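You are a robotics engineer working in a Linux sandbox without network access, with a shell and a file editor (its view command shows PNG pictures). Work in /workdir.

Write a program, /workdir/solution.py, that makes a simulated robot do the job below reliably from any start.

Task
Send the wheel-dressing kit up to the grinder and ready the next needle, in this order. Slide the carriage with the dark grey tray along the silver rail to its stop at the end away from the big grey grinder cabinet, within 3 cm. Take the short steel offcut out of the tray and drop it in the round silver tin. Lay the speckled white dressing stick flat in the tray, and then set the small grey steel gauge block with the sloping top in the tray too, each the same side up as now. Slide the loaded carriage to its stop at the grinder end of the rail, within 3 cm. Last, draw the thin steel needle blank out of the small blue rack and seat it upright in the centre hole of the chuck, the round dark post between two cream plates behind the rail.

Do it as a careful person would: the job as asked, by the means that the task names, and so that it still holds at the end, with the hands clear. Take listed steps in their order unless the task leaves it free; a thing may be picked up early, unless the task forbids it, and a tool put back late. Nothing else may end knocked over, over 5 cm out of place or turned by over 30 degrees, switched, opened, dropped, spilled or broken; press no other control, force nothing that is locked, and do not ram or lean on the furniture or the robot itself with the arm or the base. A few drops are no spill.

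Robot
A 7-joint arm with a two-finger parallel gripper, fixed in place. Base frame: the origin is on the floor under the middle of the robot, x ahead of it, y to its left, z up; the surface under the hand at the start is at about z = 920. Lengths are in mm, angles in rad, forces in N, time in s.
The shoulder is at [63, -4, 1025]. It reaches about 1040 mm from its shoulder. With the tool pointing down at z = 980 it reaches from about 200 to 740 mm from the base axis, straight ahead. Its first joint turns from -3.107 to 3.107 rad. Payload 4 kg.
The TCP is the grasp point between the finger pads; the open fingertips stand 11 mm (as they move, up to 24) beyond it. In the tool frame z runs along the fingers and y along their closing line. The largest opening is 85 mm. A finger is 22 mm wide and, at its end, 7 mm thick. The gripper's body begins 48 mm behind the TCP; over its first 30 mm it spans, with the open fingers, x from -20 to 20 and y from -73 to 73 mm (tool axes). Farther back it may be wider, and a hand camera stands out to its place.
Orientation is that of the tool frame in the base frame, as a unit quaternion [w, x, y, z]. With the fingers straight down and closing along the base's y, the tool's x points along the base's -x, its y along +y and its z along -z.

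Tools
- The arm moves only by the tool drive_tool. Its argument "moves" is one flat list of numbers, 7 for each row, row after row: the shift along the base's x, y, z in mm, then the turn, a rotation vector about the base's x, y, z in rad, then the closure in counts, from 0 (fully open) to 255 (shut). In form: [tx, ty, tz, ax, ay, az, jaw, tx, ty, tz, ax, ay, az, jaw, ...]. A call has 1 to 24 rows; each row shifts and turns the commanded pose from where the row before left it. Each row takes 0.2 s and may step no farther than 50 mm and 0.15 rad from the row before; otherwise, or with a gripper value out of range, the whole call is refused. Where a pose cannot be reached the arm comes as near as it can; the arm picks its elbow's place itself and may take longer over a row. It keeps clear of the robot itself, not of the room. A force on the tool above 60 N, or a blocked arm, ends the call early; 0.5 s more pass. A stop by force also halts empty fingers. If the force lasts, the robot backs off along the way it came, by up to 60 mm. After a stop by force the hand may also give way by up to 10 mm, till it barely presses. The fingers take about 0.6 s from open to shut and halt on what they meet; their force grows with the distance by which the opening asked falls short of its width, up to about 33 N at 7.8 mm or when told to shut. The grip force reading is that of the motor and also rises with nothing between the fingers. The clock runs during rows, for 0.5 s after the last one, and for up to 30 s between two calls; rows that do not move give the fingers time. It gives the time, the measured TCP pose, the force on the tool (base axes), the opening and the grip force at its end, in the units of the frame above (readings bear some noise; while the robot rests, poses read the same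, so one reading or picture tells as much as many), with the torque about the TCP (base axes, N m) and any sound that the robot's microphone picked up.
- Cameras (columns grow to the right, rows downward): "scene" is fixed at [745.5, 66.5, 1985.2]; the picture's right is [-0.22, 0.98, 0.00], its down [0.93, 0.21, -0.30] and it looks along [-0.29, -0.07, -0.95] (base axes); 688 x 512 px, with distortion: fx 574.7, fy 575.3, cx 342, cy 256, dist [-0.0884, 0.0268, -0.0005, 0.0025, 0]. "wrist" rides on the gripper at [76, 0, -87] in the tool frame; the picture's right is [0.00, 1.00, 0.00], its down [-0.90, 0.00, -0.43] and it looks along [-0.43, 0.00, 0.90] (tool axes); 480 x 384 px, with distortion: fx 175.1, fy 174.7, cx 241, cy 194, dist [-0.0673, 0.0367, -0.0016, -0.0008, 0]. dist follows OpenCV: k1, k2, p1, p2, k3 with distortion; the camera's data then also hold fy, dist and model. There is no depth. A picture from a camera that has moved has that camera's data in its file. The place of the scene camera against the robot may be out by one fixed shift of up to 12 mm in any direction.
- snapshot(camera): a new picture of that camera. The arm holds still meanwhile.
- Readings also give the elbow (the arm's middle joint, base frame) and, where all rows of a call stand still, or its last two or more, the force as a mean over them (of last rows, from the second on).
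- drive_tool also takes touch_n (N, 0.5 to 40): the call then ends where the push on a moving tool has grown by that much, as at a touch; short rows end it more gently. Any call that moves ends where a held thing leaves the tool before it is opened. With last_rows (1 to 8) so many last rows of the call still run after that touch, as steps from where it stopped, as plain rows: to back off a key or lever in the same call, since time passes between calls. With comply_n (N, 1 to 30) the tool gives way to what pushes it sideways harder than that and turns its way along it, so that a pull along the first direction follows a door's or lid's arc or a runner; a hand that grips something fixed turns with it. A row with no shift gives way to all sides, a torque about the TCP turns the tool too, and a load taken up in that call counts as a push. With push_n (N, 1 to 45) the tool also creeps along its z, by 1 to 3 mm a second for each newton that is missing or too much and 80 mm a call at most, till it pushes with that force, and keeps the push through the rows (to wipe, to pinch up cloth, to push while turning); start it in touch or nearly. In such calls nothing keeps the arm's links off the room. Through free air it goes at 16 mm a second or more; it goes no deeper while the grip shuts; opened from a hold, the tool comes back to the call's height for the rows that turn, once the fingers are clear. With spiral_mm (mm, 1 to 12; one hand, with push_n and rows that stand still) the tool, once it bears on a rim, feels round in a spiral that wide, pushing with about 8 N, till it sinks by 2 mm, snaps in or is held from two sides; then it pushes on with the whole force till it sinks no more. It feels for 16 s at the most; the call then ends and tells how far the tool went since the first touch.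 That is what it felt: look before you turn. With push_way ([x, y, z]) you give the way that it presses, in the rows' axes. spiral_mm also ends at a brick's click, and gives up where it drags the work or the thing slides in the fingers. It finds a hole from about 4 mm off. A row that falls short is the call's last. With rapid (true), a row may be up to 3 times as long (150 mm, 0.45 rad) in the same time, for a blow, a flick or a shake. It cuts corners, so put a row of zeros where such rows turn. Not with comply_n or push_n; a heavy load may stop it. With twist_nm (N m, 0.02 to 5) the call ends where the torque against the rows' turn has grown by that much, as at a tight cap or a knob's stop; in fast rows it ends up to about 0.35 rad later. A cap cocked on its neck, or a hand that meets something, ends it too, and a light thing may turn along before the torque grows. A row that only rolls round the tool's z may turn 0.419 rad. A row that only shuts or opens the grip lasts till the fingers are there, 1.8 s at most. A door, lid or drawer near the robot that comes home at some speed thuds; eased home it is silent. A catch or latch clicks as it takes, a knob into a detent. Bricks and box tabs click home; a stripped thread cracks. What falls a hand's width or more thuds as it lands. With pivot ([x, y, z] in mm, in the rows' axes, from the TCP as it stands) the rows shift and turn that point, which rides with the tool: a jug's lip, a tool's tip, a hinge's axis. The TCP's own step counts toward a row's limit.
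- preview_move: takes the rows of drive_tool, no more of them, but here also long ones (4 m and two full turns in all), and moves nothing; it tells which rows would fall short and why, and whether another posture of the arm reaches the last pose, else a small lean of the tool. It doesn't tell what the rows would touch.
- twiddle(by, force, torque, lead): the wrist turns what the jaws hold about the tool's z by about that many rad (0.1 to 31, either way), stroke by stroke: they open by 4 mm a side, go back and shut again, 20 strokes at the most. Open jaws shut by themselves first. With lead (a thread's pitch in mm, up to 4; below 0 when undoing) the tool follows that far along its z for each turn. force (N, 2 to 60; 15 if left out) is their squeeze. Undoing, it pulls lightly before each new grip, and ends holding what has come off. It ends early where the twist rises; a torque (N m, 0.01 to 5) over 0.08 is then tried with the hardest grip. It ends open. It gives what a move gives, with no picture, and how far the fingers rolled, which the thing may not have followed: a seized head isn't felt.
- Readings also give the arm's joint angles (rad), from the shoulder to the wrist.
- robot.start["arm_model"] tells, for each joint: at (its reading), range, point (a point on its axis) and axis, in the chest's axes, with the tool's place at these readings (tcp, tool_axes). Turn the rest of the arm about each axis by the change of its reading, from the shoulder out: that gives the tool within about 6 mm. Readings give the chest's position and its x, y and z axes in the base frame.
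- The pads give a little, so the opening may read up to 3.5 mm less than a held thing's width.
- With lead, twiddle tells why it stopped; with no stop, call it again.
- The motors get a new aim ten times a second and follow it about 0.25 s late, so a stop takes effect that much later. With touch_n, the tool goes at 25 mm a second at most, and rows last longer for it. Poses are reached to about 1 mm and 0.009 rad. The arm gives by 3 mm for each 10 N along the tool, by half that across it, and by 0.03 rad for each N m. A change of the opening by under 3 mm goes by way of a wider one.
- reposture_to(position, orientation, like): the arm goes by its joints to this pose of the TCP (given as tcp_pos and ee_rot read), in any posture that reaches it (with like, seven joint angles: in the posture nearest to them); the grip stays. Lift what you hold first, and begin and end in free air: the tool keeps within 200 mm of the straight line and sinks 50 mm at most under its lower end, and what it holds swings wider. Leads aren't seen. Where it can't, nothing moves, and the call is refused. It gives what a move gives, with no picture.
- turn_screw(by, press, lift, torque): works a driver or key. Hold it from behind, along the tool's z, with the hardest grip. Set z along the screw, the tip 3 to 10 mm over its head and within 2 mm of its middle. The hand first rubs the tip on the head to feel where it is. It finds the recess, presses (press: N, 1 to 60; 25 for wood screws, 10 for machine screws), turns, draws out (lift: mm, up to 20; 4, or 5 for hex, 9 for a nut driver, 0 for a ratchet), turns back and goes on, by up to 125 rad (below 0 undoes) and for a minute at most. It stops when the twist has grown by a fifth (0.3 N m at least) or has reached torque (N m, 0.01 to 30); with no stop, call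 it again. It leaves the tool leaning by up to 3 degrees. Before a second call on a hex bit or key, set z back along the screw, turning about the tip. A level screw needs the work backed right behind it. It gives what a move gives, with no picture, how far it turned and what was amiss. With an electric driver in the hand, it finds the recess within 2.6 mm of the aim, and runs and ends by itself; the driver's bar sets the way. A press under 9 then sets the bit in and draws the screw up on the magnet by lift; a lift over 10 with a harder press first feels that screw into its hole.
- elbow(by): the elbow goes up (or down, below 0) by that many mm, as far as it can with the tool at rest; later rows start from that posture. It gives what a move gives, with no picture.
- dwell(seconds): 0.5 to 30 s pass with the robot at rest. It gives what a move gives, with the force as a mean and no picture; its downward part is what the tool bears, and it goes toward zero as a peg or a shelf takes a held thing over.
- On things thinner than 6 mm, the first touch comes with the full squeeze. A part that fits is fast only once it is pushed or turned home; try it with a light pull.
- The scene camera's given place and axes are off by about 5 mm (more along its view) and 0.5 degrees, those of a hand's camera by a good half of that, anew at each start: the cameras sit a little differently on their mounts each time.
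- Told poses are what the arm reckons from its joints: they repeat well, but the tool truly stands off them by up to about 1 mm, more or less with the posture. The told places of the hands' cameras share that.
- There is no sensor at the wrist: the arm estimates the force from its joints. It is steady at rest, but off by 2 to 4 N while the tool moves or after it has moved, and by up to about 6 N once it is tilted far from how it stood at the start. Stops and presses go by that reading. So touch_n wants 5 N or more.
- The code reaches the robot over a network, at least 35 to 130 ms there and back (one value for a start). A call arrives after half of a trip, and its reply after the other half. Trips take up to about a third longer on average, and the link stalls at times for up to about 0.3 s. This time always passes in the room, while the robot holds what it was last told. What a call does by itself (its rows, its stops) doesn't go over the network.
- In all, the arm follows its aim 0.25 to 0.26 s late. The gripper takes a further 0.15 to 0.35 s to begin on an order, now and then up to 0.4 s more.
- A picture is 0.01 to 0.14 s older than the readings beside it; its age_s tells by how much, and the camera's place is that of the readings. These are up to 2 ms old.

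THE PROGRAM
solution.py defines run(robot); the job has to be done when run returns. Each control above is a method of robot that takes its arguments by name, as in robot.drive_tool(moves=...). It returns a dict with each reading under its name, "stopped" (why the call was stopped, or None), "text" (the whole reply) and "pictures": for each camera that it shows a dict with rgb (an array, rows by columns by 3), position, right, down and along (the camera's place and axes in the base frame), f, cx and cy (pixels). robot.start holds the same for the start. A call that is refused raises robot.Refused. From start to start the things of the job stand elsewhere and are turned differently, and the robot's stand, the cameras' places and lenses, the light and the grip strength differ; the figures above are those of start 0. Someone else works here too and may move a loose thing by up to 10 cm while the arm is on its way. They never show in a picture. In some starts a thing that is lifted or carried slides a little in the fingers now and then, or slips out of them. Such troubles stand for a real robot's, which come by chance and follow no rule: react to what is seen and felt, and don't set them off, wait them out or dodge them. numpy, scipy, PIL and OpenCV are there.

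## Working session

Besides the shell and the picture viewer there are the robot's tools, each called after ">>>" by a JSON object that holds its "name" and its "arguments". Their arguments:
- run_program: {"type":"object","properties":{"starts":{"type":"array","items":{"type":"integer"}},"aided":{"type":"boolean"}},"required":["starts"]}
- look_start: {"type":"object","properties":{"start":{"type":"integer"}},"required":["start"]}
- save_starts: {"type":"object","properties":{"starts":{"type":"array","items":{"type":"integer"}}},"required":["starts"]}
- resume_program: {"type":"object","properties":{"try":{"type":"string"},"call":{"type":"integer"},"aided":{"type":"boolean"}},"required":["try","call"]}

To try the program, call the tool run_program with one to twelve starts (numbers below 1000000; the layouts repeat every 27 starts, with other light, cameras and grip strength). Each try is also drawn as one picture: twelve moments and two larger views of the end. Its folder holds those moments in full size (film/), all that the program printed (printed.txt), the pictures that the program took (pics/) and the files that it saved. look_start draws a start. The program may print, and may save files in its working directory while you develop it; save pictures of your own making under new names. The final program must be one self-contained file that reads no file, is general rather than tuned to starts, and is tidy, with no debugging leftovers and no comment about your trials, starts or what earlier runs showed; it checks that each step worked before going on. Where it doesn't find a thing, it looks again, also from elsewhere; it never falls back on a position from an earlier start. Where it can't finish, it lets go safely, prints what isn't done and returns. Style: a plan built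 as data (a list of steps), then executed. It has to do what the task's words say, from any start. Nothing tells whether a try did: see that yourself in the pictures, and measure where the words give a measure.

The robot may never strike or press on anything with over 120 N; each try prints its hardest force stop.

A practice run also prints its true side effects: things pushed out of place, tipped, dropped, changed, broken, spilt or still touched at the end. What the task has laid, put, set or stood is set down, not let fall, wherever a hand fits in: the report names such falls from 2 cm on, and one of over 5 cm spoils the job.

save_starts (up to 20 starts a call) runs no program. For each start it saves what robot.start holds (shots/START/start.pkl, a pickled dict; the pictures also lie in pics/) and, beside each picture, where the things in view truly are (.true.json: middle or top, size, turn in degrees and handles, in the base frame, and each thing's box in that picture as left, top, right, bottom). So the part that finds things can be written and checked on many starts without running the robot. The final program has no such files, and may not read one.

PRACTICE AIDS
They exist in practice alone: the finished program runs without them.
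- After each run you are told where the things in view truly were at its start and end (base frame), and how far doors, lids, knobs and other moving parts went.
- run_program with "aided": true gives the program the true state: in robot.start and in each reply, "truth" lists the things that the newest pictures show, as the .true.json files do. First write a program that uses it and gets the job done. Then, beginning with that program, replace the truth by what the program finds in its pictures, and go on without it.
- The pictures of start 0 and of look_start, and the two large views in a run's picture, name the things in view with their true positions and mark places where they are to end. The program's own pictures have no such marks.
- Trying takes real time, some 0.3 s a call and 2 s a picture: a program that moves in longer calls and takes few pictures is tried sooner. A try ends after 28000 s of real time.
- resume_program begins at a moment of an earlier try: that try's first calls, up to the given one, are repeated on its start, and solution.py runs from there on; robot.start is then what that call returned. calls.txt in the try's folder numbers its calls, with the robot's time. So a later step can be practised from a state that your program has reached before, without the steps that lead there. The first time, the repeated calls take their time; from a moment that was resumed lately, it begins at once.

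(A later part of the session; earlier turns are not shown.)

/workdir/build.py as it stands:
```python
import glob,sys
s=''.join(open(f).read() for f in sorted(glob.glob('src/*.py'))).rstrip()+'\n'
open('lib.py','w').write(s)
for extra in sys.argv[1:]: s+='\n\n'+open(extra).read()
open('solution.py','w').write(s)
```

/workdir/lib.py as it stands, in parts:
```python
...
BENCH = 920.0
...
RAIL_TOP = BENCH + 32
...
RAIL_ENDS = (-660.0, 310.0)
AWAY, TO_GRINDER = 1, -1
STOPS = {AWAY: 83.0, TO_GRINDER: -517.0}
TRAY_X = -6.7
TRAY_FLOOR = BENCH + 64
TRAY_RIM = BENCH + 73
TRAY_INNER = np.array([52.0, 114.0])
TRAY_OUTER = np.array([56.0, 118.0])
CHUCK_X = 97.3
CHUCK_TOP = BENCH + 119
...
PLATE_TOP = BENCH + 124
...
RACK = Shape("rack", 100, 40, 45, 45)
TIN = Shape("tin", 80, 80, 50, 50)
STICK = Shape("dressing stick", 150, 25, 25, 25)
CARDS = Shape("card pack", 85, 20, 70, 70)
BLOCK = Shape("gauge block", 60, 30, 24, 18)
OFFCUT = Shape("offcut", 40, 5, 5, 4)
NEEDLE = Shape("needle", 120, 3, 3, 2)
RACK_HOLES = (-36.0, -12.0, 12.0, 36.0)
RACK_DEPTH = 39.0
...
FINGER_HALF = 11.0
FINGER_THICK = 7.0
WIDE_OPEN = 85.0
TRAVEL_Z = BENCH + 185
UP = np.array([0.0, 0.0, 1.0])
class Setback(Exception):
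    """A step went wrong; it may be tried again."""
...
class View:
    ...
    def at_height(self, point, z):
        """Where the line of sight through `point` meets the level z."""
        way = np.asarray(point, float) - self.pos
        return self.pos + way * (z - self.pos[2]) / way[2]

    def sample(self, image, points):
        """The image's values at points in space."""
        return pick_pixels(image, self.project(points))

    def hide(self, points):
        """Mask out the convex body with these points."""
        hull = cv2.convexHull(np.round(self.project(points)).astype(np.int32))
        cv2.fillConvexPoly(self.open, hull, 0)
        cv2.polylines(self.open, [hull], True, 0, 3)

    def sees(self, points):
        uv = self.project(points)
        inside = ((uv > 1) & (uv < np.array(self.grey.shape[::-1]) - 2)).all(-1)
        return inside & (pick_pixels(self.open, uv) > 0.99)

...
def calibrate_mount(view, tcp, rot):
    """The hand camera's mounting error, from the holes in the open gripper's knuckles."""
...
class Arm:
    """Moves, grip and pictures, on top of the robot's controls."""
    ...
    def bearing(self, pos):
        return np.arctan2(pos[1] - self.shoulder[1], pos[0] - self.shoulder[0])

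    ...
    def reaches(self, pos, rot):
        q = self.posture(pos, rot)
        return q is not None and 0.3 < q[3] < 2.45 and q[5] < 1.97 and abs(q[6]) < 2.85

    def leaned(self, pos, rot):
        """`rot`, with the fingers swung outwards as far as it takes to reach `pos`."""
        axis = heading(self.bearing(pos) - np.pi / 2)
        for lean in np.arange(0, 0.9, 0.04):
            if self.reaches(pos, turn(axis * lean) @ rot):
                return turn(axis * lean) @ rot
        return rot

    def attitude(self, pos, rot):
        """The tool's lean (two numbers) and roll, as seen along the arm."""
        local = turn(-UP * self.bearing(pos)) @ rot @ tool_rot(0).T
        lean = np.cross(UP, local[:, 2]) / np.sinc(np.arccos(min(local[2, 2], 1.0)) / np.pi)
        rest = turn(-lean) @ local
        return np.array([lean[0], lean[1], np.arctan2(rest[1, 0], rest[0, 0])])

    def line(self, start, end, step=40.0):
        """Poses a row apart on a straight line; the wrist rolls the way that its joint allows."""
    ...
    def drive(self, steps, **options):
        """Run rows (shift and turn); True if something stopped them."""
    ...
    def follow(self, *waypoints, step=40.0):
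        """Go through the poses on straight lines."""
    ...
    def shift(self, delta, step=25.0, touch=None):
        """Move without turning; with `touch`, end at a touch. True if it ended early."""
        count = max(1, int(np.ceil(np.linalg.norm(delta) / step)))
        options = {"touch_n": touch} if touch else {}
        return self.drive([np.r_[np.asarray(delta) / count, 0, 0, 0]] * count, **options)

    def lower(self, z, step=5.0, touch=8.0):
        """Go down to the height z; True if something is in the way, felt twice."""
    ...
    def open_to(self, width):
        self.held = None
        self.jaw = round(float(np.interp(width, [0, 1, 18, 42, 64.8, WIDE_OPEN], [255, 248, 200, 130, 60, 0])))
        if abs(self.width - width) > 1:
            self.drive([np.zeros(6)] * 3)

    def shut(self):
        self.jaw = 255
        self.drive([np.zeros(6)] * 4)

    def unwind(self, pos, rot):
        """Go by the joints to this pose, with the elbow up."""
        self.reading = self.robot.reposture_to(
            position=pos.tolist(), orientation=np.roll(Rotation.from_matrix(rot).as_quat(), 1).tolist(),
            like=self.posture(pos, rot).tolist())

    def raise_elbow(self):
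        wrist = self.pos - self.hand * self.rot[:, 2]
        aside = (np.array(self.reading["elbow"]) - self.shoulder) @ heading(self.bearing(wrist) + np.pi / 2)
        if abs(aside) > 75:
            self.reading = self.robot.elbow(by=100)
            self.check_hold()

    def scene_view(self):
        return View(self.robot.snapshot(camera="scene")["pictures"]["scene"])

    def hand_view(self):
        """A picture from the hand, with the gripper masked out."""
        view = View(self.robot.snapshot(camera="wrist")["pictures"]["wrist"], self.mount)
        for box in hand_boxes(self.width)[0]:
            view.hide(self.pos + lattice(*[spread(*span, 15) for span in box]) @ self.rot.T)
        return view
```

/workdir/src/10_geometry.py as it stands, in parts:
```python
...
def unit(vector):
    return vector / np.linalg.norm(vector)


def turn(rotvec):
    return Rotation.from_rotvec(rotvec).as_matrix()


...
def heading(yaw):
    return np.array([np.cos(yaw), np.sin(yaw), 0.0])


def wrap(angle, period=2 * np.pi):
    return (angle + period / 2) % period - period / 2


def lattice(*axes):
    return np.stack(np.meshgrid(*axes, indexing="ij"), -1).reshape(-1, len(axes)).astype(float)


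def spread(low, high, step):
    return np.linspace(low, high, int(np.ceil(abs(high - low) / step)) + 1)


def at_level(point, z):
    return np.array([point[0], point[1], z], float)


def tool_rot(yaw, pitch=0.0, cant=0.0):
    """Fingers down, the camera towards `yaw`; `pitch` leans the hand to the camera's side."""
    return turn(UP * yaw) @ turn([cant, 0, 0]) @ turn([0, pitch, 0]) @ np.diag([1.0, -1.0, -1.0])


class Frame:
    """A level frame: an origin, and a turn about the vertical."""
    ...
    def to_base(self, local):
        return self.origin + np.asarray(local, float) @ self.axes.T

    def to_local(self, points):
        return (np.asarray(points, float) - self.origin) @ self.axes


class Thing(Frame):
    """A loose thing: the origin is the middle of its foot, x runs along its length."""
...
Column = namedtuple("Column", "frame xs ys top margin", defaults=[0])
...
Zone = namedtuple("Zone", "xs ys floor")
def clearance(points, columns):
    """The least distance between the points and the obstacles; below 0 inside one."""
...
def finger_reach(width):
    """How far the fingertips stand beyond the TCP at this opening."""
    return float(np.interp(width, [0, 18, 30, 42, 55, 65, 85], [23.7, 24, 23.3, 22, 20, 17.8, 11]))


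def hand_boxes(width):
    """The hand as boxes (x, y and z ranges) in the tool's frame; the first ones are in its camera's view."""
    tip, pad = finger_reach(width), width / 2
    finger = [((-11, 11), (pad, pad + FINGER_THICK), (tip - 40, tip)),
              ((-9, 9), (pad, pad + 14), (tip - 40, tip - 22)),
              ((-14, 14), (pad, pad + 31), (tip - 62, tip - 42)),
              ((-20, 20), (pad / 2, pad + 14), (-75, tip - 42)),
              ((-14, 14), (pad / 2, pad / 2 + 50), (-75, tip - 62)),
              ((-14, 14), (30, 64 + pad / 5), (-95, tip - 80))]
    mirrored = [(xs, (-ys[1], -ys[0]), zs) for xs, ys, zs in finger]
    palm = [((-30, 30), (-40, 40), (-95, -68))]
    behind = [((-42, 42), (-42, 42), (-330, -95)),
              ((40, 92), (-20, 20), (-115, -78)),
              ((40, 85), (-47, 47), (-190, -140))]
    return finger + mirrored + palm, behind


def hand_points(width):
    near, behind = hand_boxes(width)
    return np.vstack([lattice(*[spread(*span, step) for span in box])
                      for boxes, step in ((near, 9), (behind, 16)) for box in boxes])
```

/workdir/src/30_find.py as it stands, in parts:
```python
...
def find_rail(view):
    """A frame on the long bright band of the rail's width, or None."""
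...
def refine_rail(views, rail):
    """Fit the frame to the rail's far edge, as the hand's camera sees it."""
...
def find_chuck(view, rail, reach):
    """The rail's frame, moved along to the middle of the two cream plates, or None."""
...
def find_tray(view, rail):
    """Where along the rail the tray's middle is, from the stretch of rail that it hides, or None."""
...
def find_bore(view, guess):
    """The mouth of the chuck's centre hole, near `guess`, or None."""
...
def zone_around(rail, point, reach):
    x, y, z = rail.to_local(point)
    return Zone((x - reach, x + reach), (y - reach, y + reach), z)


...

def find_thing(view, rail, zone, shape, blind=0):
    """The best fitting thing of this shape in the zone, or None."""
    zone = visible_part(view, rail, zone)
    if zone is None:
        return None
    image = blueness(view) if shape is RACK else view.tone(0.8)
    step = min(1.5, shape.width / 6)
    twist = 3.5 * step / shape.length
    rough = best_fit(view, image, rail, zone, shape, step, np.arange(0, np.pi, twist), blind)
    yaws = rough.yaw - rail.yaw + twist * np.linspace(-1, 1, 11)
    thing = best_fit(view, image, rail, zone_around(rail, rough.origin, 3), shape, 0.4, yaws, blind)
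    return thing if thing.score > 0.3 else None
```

View /workdir/v/a.png

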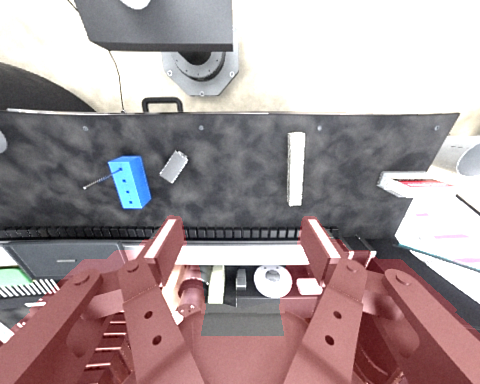

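```bash
cd /workdir
python3 - <<'E'
s=open('src/10_geometry.py').read()
s=s.replace("palm = [((-30, 30), (-40, 40), (-95, -68))]","palm = [((-17, 17), (-22, 22), (-62, -48)), ((-30, 30), (-40, 40), (-95, -60))]")
open('src/10_geometry.py','w').write(s)
s=open('src/30_find.py').read()
s=s.replace('''def find_thing(view, rail, zone, shape, blind=0):''','''def speckled(view, thing):
    face = thing.to_base(lattice(spread(-65, 65, 1), spread(-7, 7, 1), [thing.shape.face]))
    shade = view.sample(view.grey, face[view.sees(face)])
    return len(shade) > 0 and np.ptp(np.percentile(shade, [15, 85])) > 0.06 * np.median(shade)


def find_thing(view, rail, zone, shape, least=0.55, blind=0):''')
s=s.replace('''    return thing if thing.score > 0.3 else None
''','''    return thing if thing.score > least and (shape is not STICK or speckled(view, thing)) else None


def ridge(view, points, axis):
    """How much a needle through the points would differ in colour from both its sides, 0 to 1."""
    aside = np.cross(points - view.pos, axis)
    aside *= 3.6 / np.linalg.norm(aside, axis=-1, keepdims=True)
    smooth = np.log(cv2.GaussianBlur(view.rgb, (0, 0), 0.7) + 15)
    middle, left, right = (np.stack([view.sample(smooth[..., c], points + k * aside) for c in range(3)], -1)
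                           for k in (0, -1, 1))
    contrast = np.sqrt(np.maximum(((middle - left) * (middle - right)).mean(-1), 0))
    return view.sees(points) * contrast / (contrast + 0.25)


def find_upright(views, mouths):
    """The needle that stands in one of these holes: (hole, place at its mouth, way up, score)."""
    heights = np.arange(6.0, 79, 1.5)[:, None]
    leans = lattice(spread(-0.066, 0.066, 0.006), spread(-0.066, 0.066, 0.006), [0])
    best = None
    for mouth in mouths:
        starts = mouth + leans * RACK_DEPTH / 2
        points = starts[:, None] + heights * (leans + UP)[:, None]
        scores = np.mean([ridge(view, points, UP).mean(1) for view in views], 0)
        k = scores.argmax()
        if best is None or scores[k] > best[3]:
            best = mouth, starts[k], unit(leans[k] + UP), scores[k]
    return best


def find_tip(view, tip, axis):
    """The line of sight to the end of the held needle, seen dark against the rail, or None."""
    sight = unit(tip - view.pos)
    aside = unit(np.cross(sight, axis))
    along = np.cross(aside, sight)
    ups, sides = np.arange(-14, 16, 0.2), np.arange(-14, 14, 0.2)
    points = tip + ups[:, None, None] * along + sides[:, None] * aside
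    shade = view.sample(cv2.GaussianBlur(view.grey, (0, 0), 0.6), points)
    behind = np.median(shade, axis=1, keepdims=True)
    on_rail = behind[:, 0] > 0.7 * behind.max()
    dark = np.clip(1 - shade / behind, 0, 1) * on_rail[:, None]
    depth = ndimage.uniform_filter1d(dark, 9, axis=1).max(1)
    if depth.max() < 0.3:
        return None
    rows = np.flatnonzero(depth > 0.5 * np.median(depth[depth > 0.6 * depth.max()]))
    if len(rows) < 15 or rows[0] < 5 or not on_rail[rows[0] - 5]:
        return None
    profile = dark[rows[5:30]].mean(0)
    weight = np.clip(profile - 0.3 * profile.max(), 0, None)
    rounding = NEEDLE.width / 2 * abs(sight @ axis) * 0.9
    return tip + (ups[rows[0]] + rounding) * along + (weight @ sides) / weight.sum() * aside
''')
open('src/30_find.py','w').write(s)
E
cat > src/50_job.py <<'E'
# ---------------------------------------------------------------- looking, moving and gripping

BENCH_ZONE = Zone((-325, -55), (-640, 520), BENCH)
CARDS_ZONE = Zone((-290, -90), (370, 580), BENCH)
STATIONS = (-370, -30, 310)
HOVER = 45.0

# How a thing sits in the hand: the gripped width, and the tool's pose in the thing's frame.
Hold = namedtuple("Hold", "shape width pos rot")
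Grasp = namedtuple("Grasp", "pos rot opening hold")


class Job:
    """What is known of the bench, and the skills that the steps are made of."""

    def __init__(self, robot):
        self.arm = Arm(robot)
        self.rail = None
        self.tray = None
        self.things = {}

    # -- obstacles and travel

    def tray_frame(self):
        return Frame(self.rail.to_base([TRAY_X, self.tray, TRAY_FLOOR]), self.rail.yaw)

    def tray_zone(self):
        x, y = TRAY_INNER
        return Zone((TRAY_X - x, TRAY_X + x), (self.tray - y, self.tray + y), TRAY_FLOOR)

    def tray_walls(self):
        (x, y), (far_x, far_y), frame = TRAY_INNER, TRAY_OUTER, self.tray_frame()
        return [Column(frame, xs, ys, TRAY_RIM) for side in (-1, 1) for xs, ys in
                (((side * x, side * far_x), (-far_y, far_y)), ((-far_x, far_x), (side * y, side * far_y)))]

    def obstacles(self, floor=BENCH, without=None):
        """Everything that stands higher than `floor`."""
        columns = [Column(self.rail, *part) for part in (
            ((-55, -31), (-450, 330), BENCH + 27),      # cable chain
            ((-33, 33), RAIL_ENDS, RAIL_TOP),           # rail
            ((-42, 42), (310, 460), BENCH + 62),        # end block and motor
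            ((55, 140), (-66, 66), PLATE_TOP),          # chuck and plates
            ((58, 200), (90, 330), BENCH + 110),        # index wheel
            ((60, 185), (-285, -95), BENCH + 290),      # stack of pallets
            ((0, 400), (455, 900), BENCH + 400),        # housing
            ((-400, 400), (-1200, -680), BENCH + 900))]  # grinder
        if self.tray is not None:
            x, y = TRAY_OUTER
            columns += self.tray_walls() + [Column(self.tray_frame(), (-x, x), (-y, y), TRAY_FLOOR)]
        for shape, thing in self.things.items():
            if shape is not without:
                columns += thing.columns()
        return [column for column in columns if column.top > floor + 1]

    def travel(self, pos, rot, height=TRAVEL_Z):
        """Go to a pose: straight if that is short and clear, else up, across and down."""
        arm = self.arm
        step = 25.0 if arm.held else 40.0
        if not arm.held and np.linalg.norm((pos - arm.pos)[:2]) < 130:
            hand = hand_points(arm.width)
            swept = np.vstack([p + hand @ r.T for p, r in arm.line((arm.pos, arm.rot), (pos, rot), 20)])
            if clearance(swept, self.obstacles()) > 14:
                return arm.follow((pos, rot))
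        ends = [(at_level(p, max(p[2], height)), r) for p, r in ((arm.pos, arm.rot), (pos, rot))]
        up, over = ((p, arm.leaned(p, r)) for p, r in ends)
        arm.follow(*([up, over] if arm.pos[2] < height - 3 else [over]), step=step)
        arm.raise_elbow()
        if pos[2] < height or np.linalg.norm(pos - arm.pos) > 3:
            arm.follow((pos, rot), step=step)

    # -- looking

    def look_down(self, point, z=TRAVEL_Z, rot=None):
        """Bring the hand's camera over a point and take a picture."""
        arm = self.arm
        if rot is None:
            roll = np.clip(arm.attitude(arm.pos, arm.rot)[2], -1.2, 1.2)
            rot = tool_rot(arm.bearing(point) + roll, 0.12)
        for _ in range(3):
            pos = at_level(point - rot @ arm.eye, z)
            rot = arm.leaned(pos, rot)
        self.travel(pos, rot)
        return arm.hand_view()

    def spot(self, view):
        """The things that a picture shows on the bench."""
        found = {}
        for shape in (RACK, TIN, STICK, BLOCK, CARDS):
            thing = find_thing(view, self.rail, CARDS_ZONE if shape is CARDS else BENCH_ZONE, shape)
            if thing:
                found[shape] = thing
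                view.hide(thing.points(30, 1))
        return found

    def search(self, view, shape, least=0.55):
        """Look for a thing on the bench, in the tray and on the rail; note what else is on the bench."""
        found = self.spot(view)
        if view.pos[2] < BENCH + 450:
            self.things.update(found)
        for other in (STICK, BLOCK):
            if other is not shape and other in self.things and other not in found:
                view.hide(self.things[other].points(30, 1))
        zones = [self.tray_zone(), Zone((-45, 35), RAIL_ENDS, RAIL_TOP)] + [BENCH_ZONE] * (shape not in found)
        things = [found.get(shape)] + [find_thing(view, self.rail, zone, shape, least) for zone in zones]
        return max(filter(None, things), key=lambda thing: thing.score, default=None)

    def guesses(self, shape):
        """Places where a thing may be, the likeliest first."""
        if shape in self.things:
            yield self.things[shape].origin
        thing = self.search(self.arm.scene_view(), shape, 0.45)
        if thing:
            yield thing.origin
        for y in STATIONS:
            thing = self.search(self.station_view(y), shape, 0.45)
            if thing:
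                yield thing.origin

    def station_view(self, y):
        return self.look_down(self.rail.to_base([-130, y, 0]), BENCH + 245, tool_rot(self.rail.yaw + np.pi / 2, 0.2))

    def locate(self, shape):
        """Find a thing and measure it from straight above."""
        for guess in self.guesses(shape):
            z = max(guess[2] + 65, BENCH + 125) if shape is OFFCUT and guess[2] > RAIL_TOP else TRAVEL_Z
            for aside in ([0, 0, 0], [-45, 25, 0], [35, -35, 0], [0, 0, 0]):
                view = self.look_down(guess + aside, z)
                thing = self.search(view, shape)
                if thing:
                    self.things[shape], guess = thing, thing.origin
                    if np.linalg.norm((guess - view.pos)[:2]) < 70:
                        return thing
        self.things.pop(shape, None)
        raise Setback(f"the {shape.name} is nowhere to be seen")

    def locate_tray(self, way):
        """Measure where the tray is, from above the end that is pushed to send it that way."""
        rot = tool_rot(self.rail.yaw + way * np.pi / 2)
        for _ in range(3):
            view = self.look_down(self.rail.to_base([-45, self.tray - way * 80, 0]), rot=rot)
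            expected, seen = self.tray, find_tray(view, self.rail)
            if seen is not None and abs(seen - expected) < 30:
                self.tray = seen
                return view
            if seen is None:
                seen = find_tray(self.station_view(-170), self.rail)
            self.tray = expected if seen is None else seen
        raise Setback("the tray cannot be made out")

    # -- gripping and setting down

    def plan_grasp(self, thing):
        """The plainest grasp that the arm reaches and that keeps the hand clear of the rest."""
        shape = thing.shape
        others = [column for column in self.obstacles(thing.origin[2], shape)
                  if clearance(thing.origin[None], [column]) < 260]
        ways = [(0, shape.width, shape.length)] + [(np.pi / 2, shape.length, shape.width)] * (shape.length < 65)
        options = []
        for (yaw, width, length), flip, part, pitch, cant, spare in product(
                ways, (0, np.pi), np.linspace(-0.24, 0.24, 7), np.linspace(-0.6, 0.6, 9),
                np.linspace(-0.24, 0.24, 5), (18, 10)):
            roll = wrap(thing.yaw + yaw + flip - self.arm.bearing(thing.origin))
            cost = 3 * yaw + 12 * abs(part) + 5 * abs(pitch) + 30 * abs(cant) + (18 - spare) / 5 + 0.2 * abs(roll)
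            options.append((cost, yaw + flip, width, part * length, pitch, cant, width + spare))
        best, lowest = None, np.inf
        for cost, yaw, width, offset, pitch, cant, opening in sorted(options):
            if cost >= lowest:
                break
            rot, tip = tool_rot(yaw, pitch, cant), finger_reach(width)
            rise = 2.5 + FINGER_HALF * abs(np.sin(pitch)) + (opening / 2 + FINGER_THICK) * abs(np.sin(cant))
            pad = heading(yaw) * offset + UP * (rise - 7 * rot[2, 2])
            pos, rot = thing.to_base(pad - (tip - 7) * rot[:, 2]), thing.axes @ rot
            if not (self.arm.reaches(pos, rot) and self.arm.reaches(pos + UP * HOVER, rot)):
                continue
            hand = pos + hand_points(opening) @ rot.T
            gap = clearance(hand, others)
            cost += max(0, 14 - gap) ** 2 / 8
            if gap > 1 and cost < lowest and clearance(hand, thing.columns()) > 1:
                level = tool_rot(yaw, pitch)
                hold = Hold(shape, width, pad - (tip - 7) * level[:, 2], level)
                best, lowest = Grasp(pos, rot, opening, hold), cost
        if best is None:
            raise Setback(f"the hand does not fit around the {shape.name}")
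        return best

    def pick(self, shape):
        arm, thing, before = self.arm, self.locate(shape), None
        for _ in range(4):
            grasp = self.plan_grasp(thing)
            arm.open_to(grasp.opening)
            self.travel(grasp.pos + UP * HOVER, grasp.rot)
            seen = find_thing(arm.hand_view(), self.rail, zone_around(self.rail, thing.origin, 12), shape, 0.35, 1)
            if any(other and np.linalg.norm(other.origin - thing.origin) < 6
                   and abs(wrap(other.yaw - thing.yaw, np.pi)) < 0.12 for other in (seen, before)):
                break
            before, thing = thing, self.locate(shape)
        else:
            raise Setback(f"the {shape.name} does not stay put")
        if shape is OFFCUT:
            arm.lower(grasp.pos[2] + 6)
            arm.shift(-UP * 14, 1.0, touch=6)
            if abs(arm.pos[2] - grasp.pos[2] + 2.5) > 3.5:
                raise Setback("the fingers did not come down beside the offcut")
            arm.shift(UP * 0.8)
        elif arm.lower(grasp.pos[2]) and arm.pos[2] > grasp.pos[2] + 4:
            raise Setback(f"the fingers met something beside the {shape.name}")
        self.close_on(grasp.hold)
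        del self.things[shape]
        arm.shift(UP * HOVER, 12)

    def close_on(self, hold):
        self.arm.shut()
        if not max(hold.width - 5, 0.4) < self.arm.width < hold.width + 3:
            raise Setback(f"the fingers did not close on the {hold.shape.name}")
        self.arm.held = hold._replace(width=self.arm.width)

    def plan_place(self, wish):
        """A place in the tray for the held thing, near `wish`, with room for it and for the hand."""
        hold, tray = self.arm.held, self.tray_frame()
        others = [column for column in self.obstacles(TRAY_FLOOR) if clearance(tray.origin[None], [column]) < 300]
        hand = hand_points(hold.width + 11)
        best, lowest = None, np.inf
        for x, y, yaw in product(np.arange(-24, 25, 6), np.arange(-90, 91, 10), np.arange(4) * np.pi / 2):
            thing = Thing(hold.shape, tray.to_base([x, y, 0]), tray.yaw + yaw)
            pos, rot = thing.to_base(hold.pos), thing.axes @ hold.rot
            room = min(self.margin_in_tray(thing), clearance(thing.points(), others))
            cost = (max(0, 18 - room) ** 2 / 20 + np.hypot(x - wish[0], y - wish[1]) / 20
                    + 0.1 * abs(self.arm.attitude(pos, rot)[2]))
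            if room < 3 or cost >= lowest or not all(self.arm.reaches(pos + UP * z, rot) for z in (0, HOVER)):
                continue
            gap = clearance(pos + hand @ rot.T, others)
            cost += max(0, 12 - gap) ** 2 / 8
            if gap > 1 and cost < lowest:
                best, lowest = thing, cost
        if best is None:
            raise Setback(f"there is no room in the tray for the {hold.shape.name}")
        return best

    def margin_in_tray(self, thing):
        return (TRAY_INNER - abs(self.tray_frame().to_local(thing.points())[:, :2])).min()

    def set_down(self, thing):
        """Lower the held thing until it bears at that place, and let go."""
        arm, hold = self.arm, self.arm.held
        pos, rot = thing.to_base(hold.pos), thing.axes @ hold.rot
        self.travel(pos + UP * HOVER, rot)
        arm.lower(pos[2] + 6) or arm.lower(pos[2] - 6, 1.5, 7)
        self.things[thing.shape] = thing
        arm.open_to(arm.width + 11)
        arm.shift(UP * HOVER, 15)


E
cat > src/60_steps.py <<'E'
# ---------------------------------------------------------------- the steps

def survey(job):
    """Calibrate the hand's camera, then find the machine and the loose things."""
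    arm = job.arm
    arm.open_to(WIDE_OPEN)
    rail = None
    for y in (np.clip(arm.pos[1], -110, 250), 260, -110):
        pos = np.array([380.0, y, BENCH + 270])
        arm.shift(pos - arm.pos, 40)
        arm.unwind(pos, tool_rot(np.pi / 2))
        if arm.mount is None:
            arm.mount = calibrate_mount(arm.hand_view(), arm.pos, arm.rot)
        overview = arm.scene_view()
        band = find_rail(overview)
        rail = band and find_chuck(overview, band, 700)
        if rail and arm.mount is not None:
            break
    else:
        raise Setback("the rail and the chuck cannot be made out")
    job.rail = rail
    views = [job.station_view(y) for y in STATIONS[::-1]]
    rail = refine_rail(views, rail)
    rail = rail and (find_chuck(views[1], rail, 45) or rail)
    trays = [find_tray(view, rail) for view in (views[2], views[1], overview)] if rail else []
    trays = [tray for tray in trays if tray is not None]
    if not trays:
        raise Setback("the rail and the tray cannot be made out")
    job.rail, job.tray = rail, np.median(trays)
    sightings = [thing for view in views for thing in job.spot(view).values()]
    job.things = {thing.shape: thing for thing in sorted(sightings, key=lambda thing: thing.score)}


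def surveyed(job):
    return job.rail is not None and job.tray is not None


def slide_carriage(job, way):
    """Push the tray's end with the shut fingers until the carriage is felt to stop."""
    arm, rail = job.arm, job.rail
    job.locate_tray(way)
    ahead = rail.axes[:, 1] * way
    behind = TRAY_OUTER[1] + FINGER_HALF
    start = rail.to_base([TRAY_X - 33, job.tray - way * (behind + 14), TRAY_RIM - 13 + finger_reach(0)])
    arm.shut()
    job.travel(start + UP * 25, tool_rot(rail.yaw + way * np.pi / 2))
    if arm.lower(start[2]):
        raise Setback("the fingers met something behind the tray")

    def room():
        return way * (STOPS[way] - rail.to_local(arm.pos)[1]) - behind

    arm.shift(ahead * max(room() - 12, 1), 45, touch=22)
    for _ in range(6):
        before = arm.pos
        if arm.shift(ahead * 45, 2, touch=18) and (arm.pos - before) @ ahead < 3:
            break
        if room() > 60:
            arm.shift(ahead * (room() - 12), 45, touch=22)
    job.tray = STOPS[way] - way * room()
    arm.shift(-ahead * 12)
    arm.shift(UP * HOVER)
    for shape in (STICK, BLOCK):
        if shape in job.things and job.things[shape].origin[2] == TRAY_FLOOR:
            del job.things[shape]


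def carriage_at_stop(job, way):
    job.locate_tray(way)
    return abs(job.tray - STOPS[way]) < 22


def scrap_offcut(job):
    arm = job.arm
    job.things.setdefault(OFFCUT, Thing(OFFCUT, job.tray_frame().origin, 0))
    job.pick(OFFCUT)
    for _ in range(4):
        tin = job.locate(TIN)
        rots = [tool_rot(arm.bearing(tin.origin) + roll) for roll in np.linspace(-2, 2, 11)]
        pos = tin.origin + UP * (finger_reach(0) + 14)
        hand, others = hand_points(18), job.obstacles(without=TIN)
        rot = max(rots, key=lambda r: min(clearance(pos + hand @ r.T, others), 25) - abs(arm.attitude(pos, r)[2]))
        job.travel(pos + UP * 65, rot)
        seen = find_thing(arm.hand_view(), job.rail, zone_around(job.rail, tin.origin, 12), TIN, 0.35, 2)
        if seen and np.linalg.norm(seen.origin - tin.origin) < 8:
            break
    else:
        raise Setback("the tin does not stay put")
    if arm.lower(pos[2], touch=6) and arm.pos[2] > pos[2] + 22:
        raise Setback("the hand met the tin")
    arm.open_to(18)
    arm.shift(UP * 65, 20)


def offcut_in_tin(job):
    tin = job.things[TIN]
    view = job.look_down(tin.origin, BENCH + 165)
    return True


def load_tray(job, shape, wish):
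    job.pick(shape)
    job.set_down(job.plan_place(wish))


def lies_in_tray(job, shape, _wish=None):
    thing = job.locate(shape)
    return thing.origin[2] == TRAY_FLOOR and job.margin_in_tray(thing) > -1.5


def locate_needle(job):
    """The needle in the rack: the mouth of its hole, its own place there and its way up."""
    for _ in range(3):
        rack = job.locate(RACK)
        rot = tool_rot(job.arm.bearing(rack.origin) + 1.5)
        views = [job.look_down(rack.to_base([x, y, 0]), BENCH + 170, rot) for x, y in ((-75, 55), (75, 55))]
        mouths = rack.to_base(lattice(RACK_HOLES, [0], [RACK.height]))
        mouth, place, axis, score = find_upright(views, mouths)
        if score > 0.25:
            return mouth, place, axis
    raise Setback("no needle is to be seen in the rack")


def draw_needle(job):
    arm = job.arm
    mouth, place, axis = locate_needle(job)
    rot = tool_rot(arm.bearing(mouth) + 2.7, -0.45)
    across = rot[:, 1]
    axis = unit(axis - across * (axis @ across))
    place = place - across * ((place - mouth) @ across)
    pos = place + axis * 33 - 5 * rot[:, 2]
    arm.open_to(30)
    job.travel(pos + UP * 80, rot)
    arm.hand_view()
    arm.shift(-UP * 50, 12)
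    arm.follow((pos, rot), step=8)
    arm.hand_view()
    job.close_on(Hold(NEEDLE, NEEDLE.width, None, None))
    job.tip = arm.rot.T @ (place - axis * RACK_DEPTH - arm.pos)
    job.axis = arm.rot.T @ axis
    arm.hand_view()
    arm.shift(axis * (RACK_DEPTH + 10), 6)
    arm.hand_view()


def seat_needle(job):
    arm, rail = job.arm, job.rail
    draw_needle(job)
    bore = rail.to_base([CHUCK_X, 0, CHUCK_TOP])
    rot = tool_rot(arm.bearing(bore) + 2.75, -0.45)
    rot = turn(np.cross(rot @ job.axis, UP)) @ rot
    sight = rot @ (job.tip - arm.eye)
    backdrop = rail.to_base([6, 20, RAIL_TOP])
    pos = backdrop + sight * (CHUCK_TOP + 12 - RAIL_TOP) / sight[2] - rot @ job.tip
    job.travel(pos, rot, pos[2])
    view = arm.hand_view()
    tip = arm.pos + arm.rot @ job.tip
    seen = find_tip(view, tip, UP)
    print("tip", seen is not None and view.at_height(seen, tip[2]) - tip)
    if seen is not None:
        job.tip = arm.rot.T @ (view.at_height(seen, tip[2]) - arm.pos)
    arm.follow((bore + UP * 12 - rot @ job.tip, rot), step=20)
    view = arm.hand_view()
    found = find_bore(view, bore)
    print("bore", bore, found)
    bore = found
    for _ in range(5):
        miss = bore + UP * 4 - (arm.pos + arm.rot @ job.tip)
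        print("miss", miss)
        if np.linalg.norm(miss[:2]) < 0.25 and abs(miss[2]) < 1.5:
            break
        arm.shift(miss, 4)
    arm.hand_view()
    blocked = arm.shift(-UP * 12, 1.0, touch=6)
    print("blocked", blocked, arm.pos + arm.rot @ job.tip - bore)
    arm.hand_view()
    if blocked:
        arm.drive([np.zeros(6)] * 2, push_n=8, spiral_mm=3, push_way=[0, 0, -1])
        print(arm.reading["text"].splitlines()[-1], arm.pos + arm.rot @ job.tip - bore)
    arm.shift(-UP * 40, 2.0, touch=8)
    print("seated", arm.pos + arm.rot @ job.tip - bore)
    arm.hand_view()
    arm.open_to(25)
    arm.shift(-rot[:, 2] * 85, 15)
    arm.hand_view()


def needle_seated(job):
    return True


def withdraw(job):
    pos = at_level(job.rail.to_base([-200, 0, 0]), BENCH + 240)
    job.travel(pos, job.arm.rot)


def hands_clear(job):
    return job.arm.held is None and job.arm.pos[2] > TRAVEL_Z


# ---------------------------------------------------------------- the plan

Step = namedtuple("Step", "text act check args", defaults=[()])

PLAN = [
    Step("look over the bench", survey, surveyed),
    Step("slide the carriage to its stop away from the grinder", slide_carriage, carriage_at_stop, (AWAY,)),
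    Step("drop the offcut in the tin", scrap_offcut, offcut_in_tin),
    Step("lay the dressing stick in the tray", load_tray, lies_in_tray, (STICK, (-18, 20))),
    Step("set the gauge block in the tray", load_tray, lies_in_tray, (BLOCK, (18, -70))),
    Step("slide the carriage to its stop at the grinder", slide_carriage, carriage_at_stop, (TO_GRINDER,)),
    Step("seat the needle in the chuck", seat_needle, needle_seated),
    Step("take the hand away", withdraw, hands_clear),
]
ATTEMPTS = 1


def attempt(job, step):
    for _ in range(ATTEMPTS):
        try:
            step.act(job, *step.args)
            if step.check(job, *step.args):
                return True
            print(f"{step.text}: the check failed")
        except (Setback, job.arm.robot.Refused) as trouble:
            print(f"{step.text}: {trouble}")
    return False


def run(robot):
    job = Job(robot)
    for number, step in enumerate(PLAN):
        if not attempt(job, step):
            print("Not done: " + "; ".join(left.text for left in PLAN[number:]))
            return
        print(f"Done: {step.text}")
E
cat > dev_log.py <<'E'
import pickle as _pk, time as _tm, traceback as _tb
np.set_printoptions(precision=2, suppress=True, linewidth=200)
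_T = {}; _L = []; _J = []
_NAMES = {RACK:'blue needle rack',TIN:'scrap tin',STICK:'white dressing stick',BLOCK:'angle gauge block',OFFCUT:'steel offcut',CARDS:'banded card pack',NEEDLE:'needle blank'}
_print = print
def _log(*a): _L.append(' '.join(str(x) for x in a))
def print(*a):
    _log('##', *a)
    if not str(a[0]).startswith('Done'): _print(*a)
class _Spy:
    def __init__(s, r):
        s.r = r; s.start = r.start; s.Refused = r.Refused; s.n = 0; s.note(r.start)
    def note(s, out):
        for t in out.get('truth') or []: _T[t['name']] = t
    def __getattr__(s, name):
        def call(**kw):
            out = getattr(s.r, name)(**kw); s.n += 1; s.note(out)
            if name == 'snapshot':
                j = _J[0]; pic = dict(out['pictures'][kw['camera']]); pic['rgb'] = cv2.imencode('.png', pic['rgb'])[1]
                _pk.dump(dict(pic=pic, cam=kw['camera'], mount=j.arm.mount, pos=j.arm.pos, rot=j.arm.rot, width=j.arm.width, T=dict(_T), rail=j.rail and (j.rail.origin, j.rail.yaw), tray=j.tray, held=j.arm.held and (j.arm.held.shape.name, *j.arm.held[1:])), open('v%03d.pkl' % s.n, 'wb'))
                _log(s.n, 'snap', kw['camera'], *[(t['name'][-6:], t['centre'], t['yaw'], t['tilt']) for t in out.get('truth') or [] if j.arm.held and t['name'] == _NAMES[j.arm.held.shape]])
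            elif 'tcp_pos' in out:
                m = np.reshape(kw.get('moves', [0] * 7), (-1, 7))
                _log(s.n, name[:5], len(m), m[:, :3].sum(0).round(1), int(m[-1, 6]), {k: v for k, v in kw.items() if k not in ('moves', 'like', 'position', 'orientation')} or '', 't', out['clock'], 'p', out['tcp_pos'], 'F', out['ft_force'], 'w', out['width'], 'q3', out['joint angles'][2], (out['stopped'] or '')[:60], *[l for l in out['text'].splitlines() if 'sound' in l or 'heard' in l])
            return out
        return call
_init = Job.__init__
def _init2(s, r): _init(s, r); _J.append(s)
Job.__init__ = _init2
_find_thing = find_thing
def find_thing(view, rail, zone, shape, *a, **k):
    t = _find_thing(view, rail, zone, shape, *a, **k)
    if t or zone.xs[1] - zone.xs[0] < 30:
        tr = _T.get(_NAMES.get(shape))
        _log('    saw', shape.name, *([t.origin.round(1), round(np.degrees(t.yaw) % 180), round(float(t.score), 2), 'err', (t.origin - tr['centre'])[:2].round(1) if tr else ''] if t else ['NOTHING']))
    return t
_pg = Job.plan_grasp
def _pg2(s, t):
    g = _pg(s, t); _log('    grasp', g.pos, 'z', g.rot[:, 2], 'y', g.rot[:, 1], g.opening, g.hold.pos, 'gap', round(clearance(g.pos + hand_points(g.opening) @ g.rot.T, s.obstacles(t.origin[2], t.shape)), 1)); return g
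Job.plan_grasp = _pg2
_run = run
def run(robot):
    t = _tm.process_time(); w = _tm.time()
    try: _run(_Spy(robot))
    except Exception: print(_tb.format_exc())
    finally:
        j = _J[0]; _log('cpu', _tm.process_time() - t, 'wall', _tm.time() - w, 'rail', j.rail and (j.rail.to_base([CHUCK_X, 0, 0]), j.rail.yaw), j.tray, j.arm.mount)
        open('log.txt', 'w').write('\n'.join(_L) + '\n')
E
cat > dev_truth.py <<'E'
_vision = find_thing
def find_thing(view, rail, zone, shape, *a, **k):
    _vision(view, rail, zone, shape, *a, **k)
    t = _T.get(_NAMES[shape])
    if not t: return None
    x, y, _ = rail.to_local(t['centre'])
    if not (zone.xs[0] < x < zone.xs[1] and zone.ys[0] < y < zone.ys[1] and abs(t['foot_top_z'][0] - zone.floor) < 8): return None
    return Thing(shape, at_level(t['centre'], zone.floor), np.radians(t['yaw'] + (90 if shape in (BLOCK, OFFCUT) else 0)))
E
python3 build.py dev_log.py dev_truth.py; python3 -m pyflakes lib.py 2>/dev/null
```

```text
(no output)
```

>>> {"name": "run_program", "arguments": {"starts": [0], "aided": true}}

```text
start 0: the program ran to its end; ended at 196 s after 95 calls; force stops 0; side effects: none; picture: runs/009_start0/film.png
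truly, at the start (base frame, mm): shuttle carriage middle [633.0, -150.0, 978.0], slid to 250.0 (shut 0.0, open 600.0); steel offcut middle [630.0, -170.0, 986.0], turned 0.0 degrees; scrap tin middle [359.0, -264.0, 945.0], turned -109.0 degrees; white dressing stick middle [429.0, 349.0, 932.0], turned -175.0 degrees; shuttle tray top [631.0, -150.0, 984.0], turned -90.0 degrees; angle gauge block middle [420.0, 100.0, 932.0], turned -128.0 degrees; needle blank middle [416.0, 6.0, 986.0], turned -90.0 degrees; index chuck bore top [735.0, 117.0, 1000.0], turned -90.0 degrees; blue needle rack middle [450.0, 8.0, 942.0], turned 0.0 degrees; white index wheel middle [704.0, 318.0, 975.0], turned to 0.0 degrees (shut 0.0, open 240.0); index chuck middle [735.0, 117.0, 1006.0], turned to 0.0 degrees (shut 0.0, open 240.0); banded card pack middle [452.0, 595.0, 957.0], turned -90.0 degrees; card holder middle [450.0, 595.0, 950.0], turned -90.0 degrees
truly, at the end (base frame, mm): shuttle carriage middle [633.0, 200.0, 978.0], slid to 600.0 (shut 0.0, open 600.0); scrap tin middle [359.0, -264.0, 945.0], turned -109.0 degrees; white dressing stick middle [622.0, 221.0, 996.0], turned -90.0 degrees; shuttle tray top [631.0, 200.0, 984.0], turned -90.0 degrees; angle gauge block middle [652.0, 121.0, 996.0], turned -90.0 degrees; needle blank middle [416.0, 6.0, 986.0], turned -90.0 degrees; index chuck bore top [735.0, 117.0, 1000.0], turned -90.0 degrees; needle pallet middle [760.0, -71.0, 1176.0], turned -91.0 degrees; needle pallet middle [761.0, -73.0, 1155.0], turned -90.0 degrees; needle pallet middle [760.0, -72.0, 1135.0], turned -90.0 degrees; needle pallet middle [761.0, -72.0, 1196.0], turned -90.0 degrees; needle pallet middle [761.0, -71.0, 1114.0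], turned -91.0 degrees; needle pallet middle [760.0, -73.0, 1094.0], turned -90.0 degrees; blue needle rack middle [450.0, 8.0, 942.0], turned 0.0 degrees; needle pallet middle [761.0, -72.0, 1073.0], turned -90.0 degrees; needle pallet middle [760.0, -71.0, 1053.0], turned -91.0 degrees
truly, parts that move: shuttle carriage slides from 0 (shut) to 600 (open) mm: 250 at the start, 250 to 600 on the way, 600 at the end; white index wheel turns from 0 (shut) to 240 (open) degrees: 0 at the start, 0 to 0 on the way, 0 at the end; index chuck turns from 0 (shut) to 240 (open) degrees: 0 at the start, 0 to 0 on the way, 0 at the end; speed switch turns from 0 (shut) to 90 (open) degrees: 0 at the start, 0 to 0 on the way, 0 at the end; start button slides from 0 (shut) to 4 (open) mm: -0 at the start, -0 to -0 on the way, -0 at the end; mode switch turns from 0 (shut) to 90 (open) degrees: 0 at the start, 0 to 0 on the way, 0 at the end; coolant switch turns from 0 (shut) to 90 (open) degrees: 0 at the start, 0 to 0 on the way, 0 at the end; stop button slides from 0 (shut) to 4 (open) mm: -0 at the start, -0 to -0 on the way, -0 at the end
slide the carriage to its stop at the grinder: the tray cannot be made out
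Not done: slide the carriage to its stop at the grinder; seat the needle in the chuck; take the hand away
```

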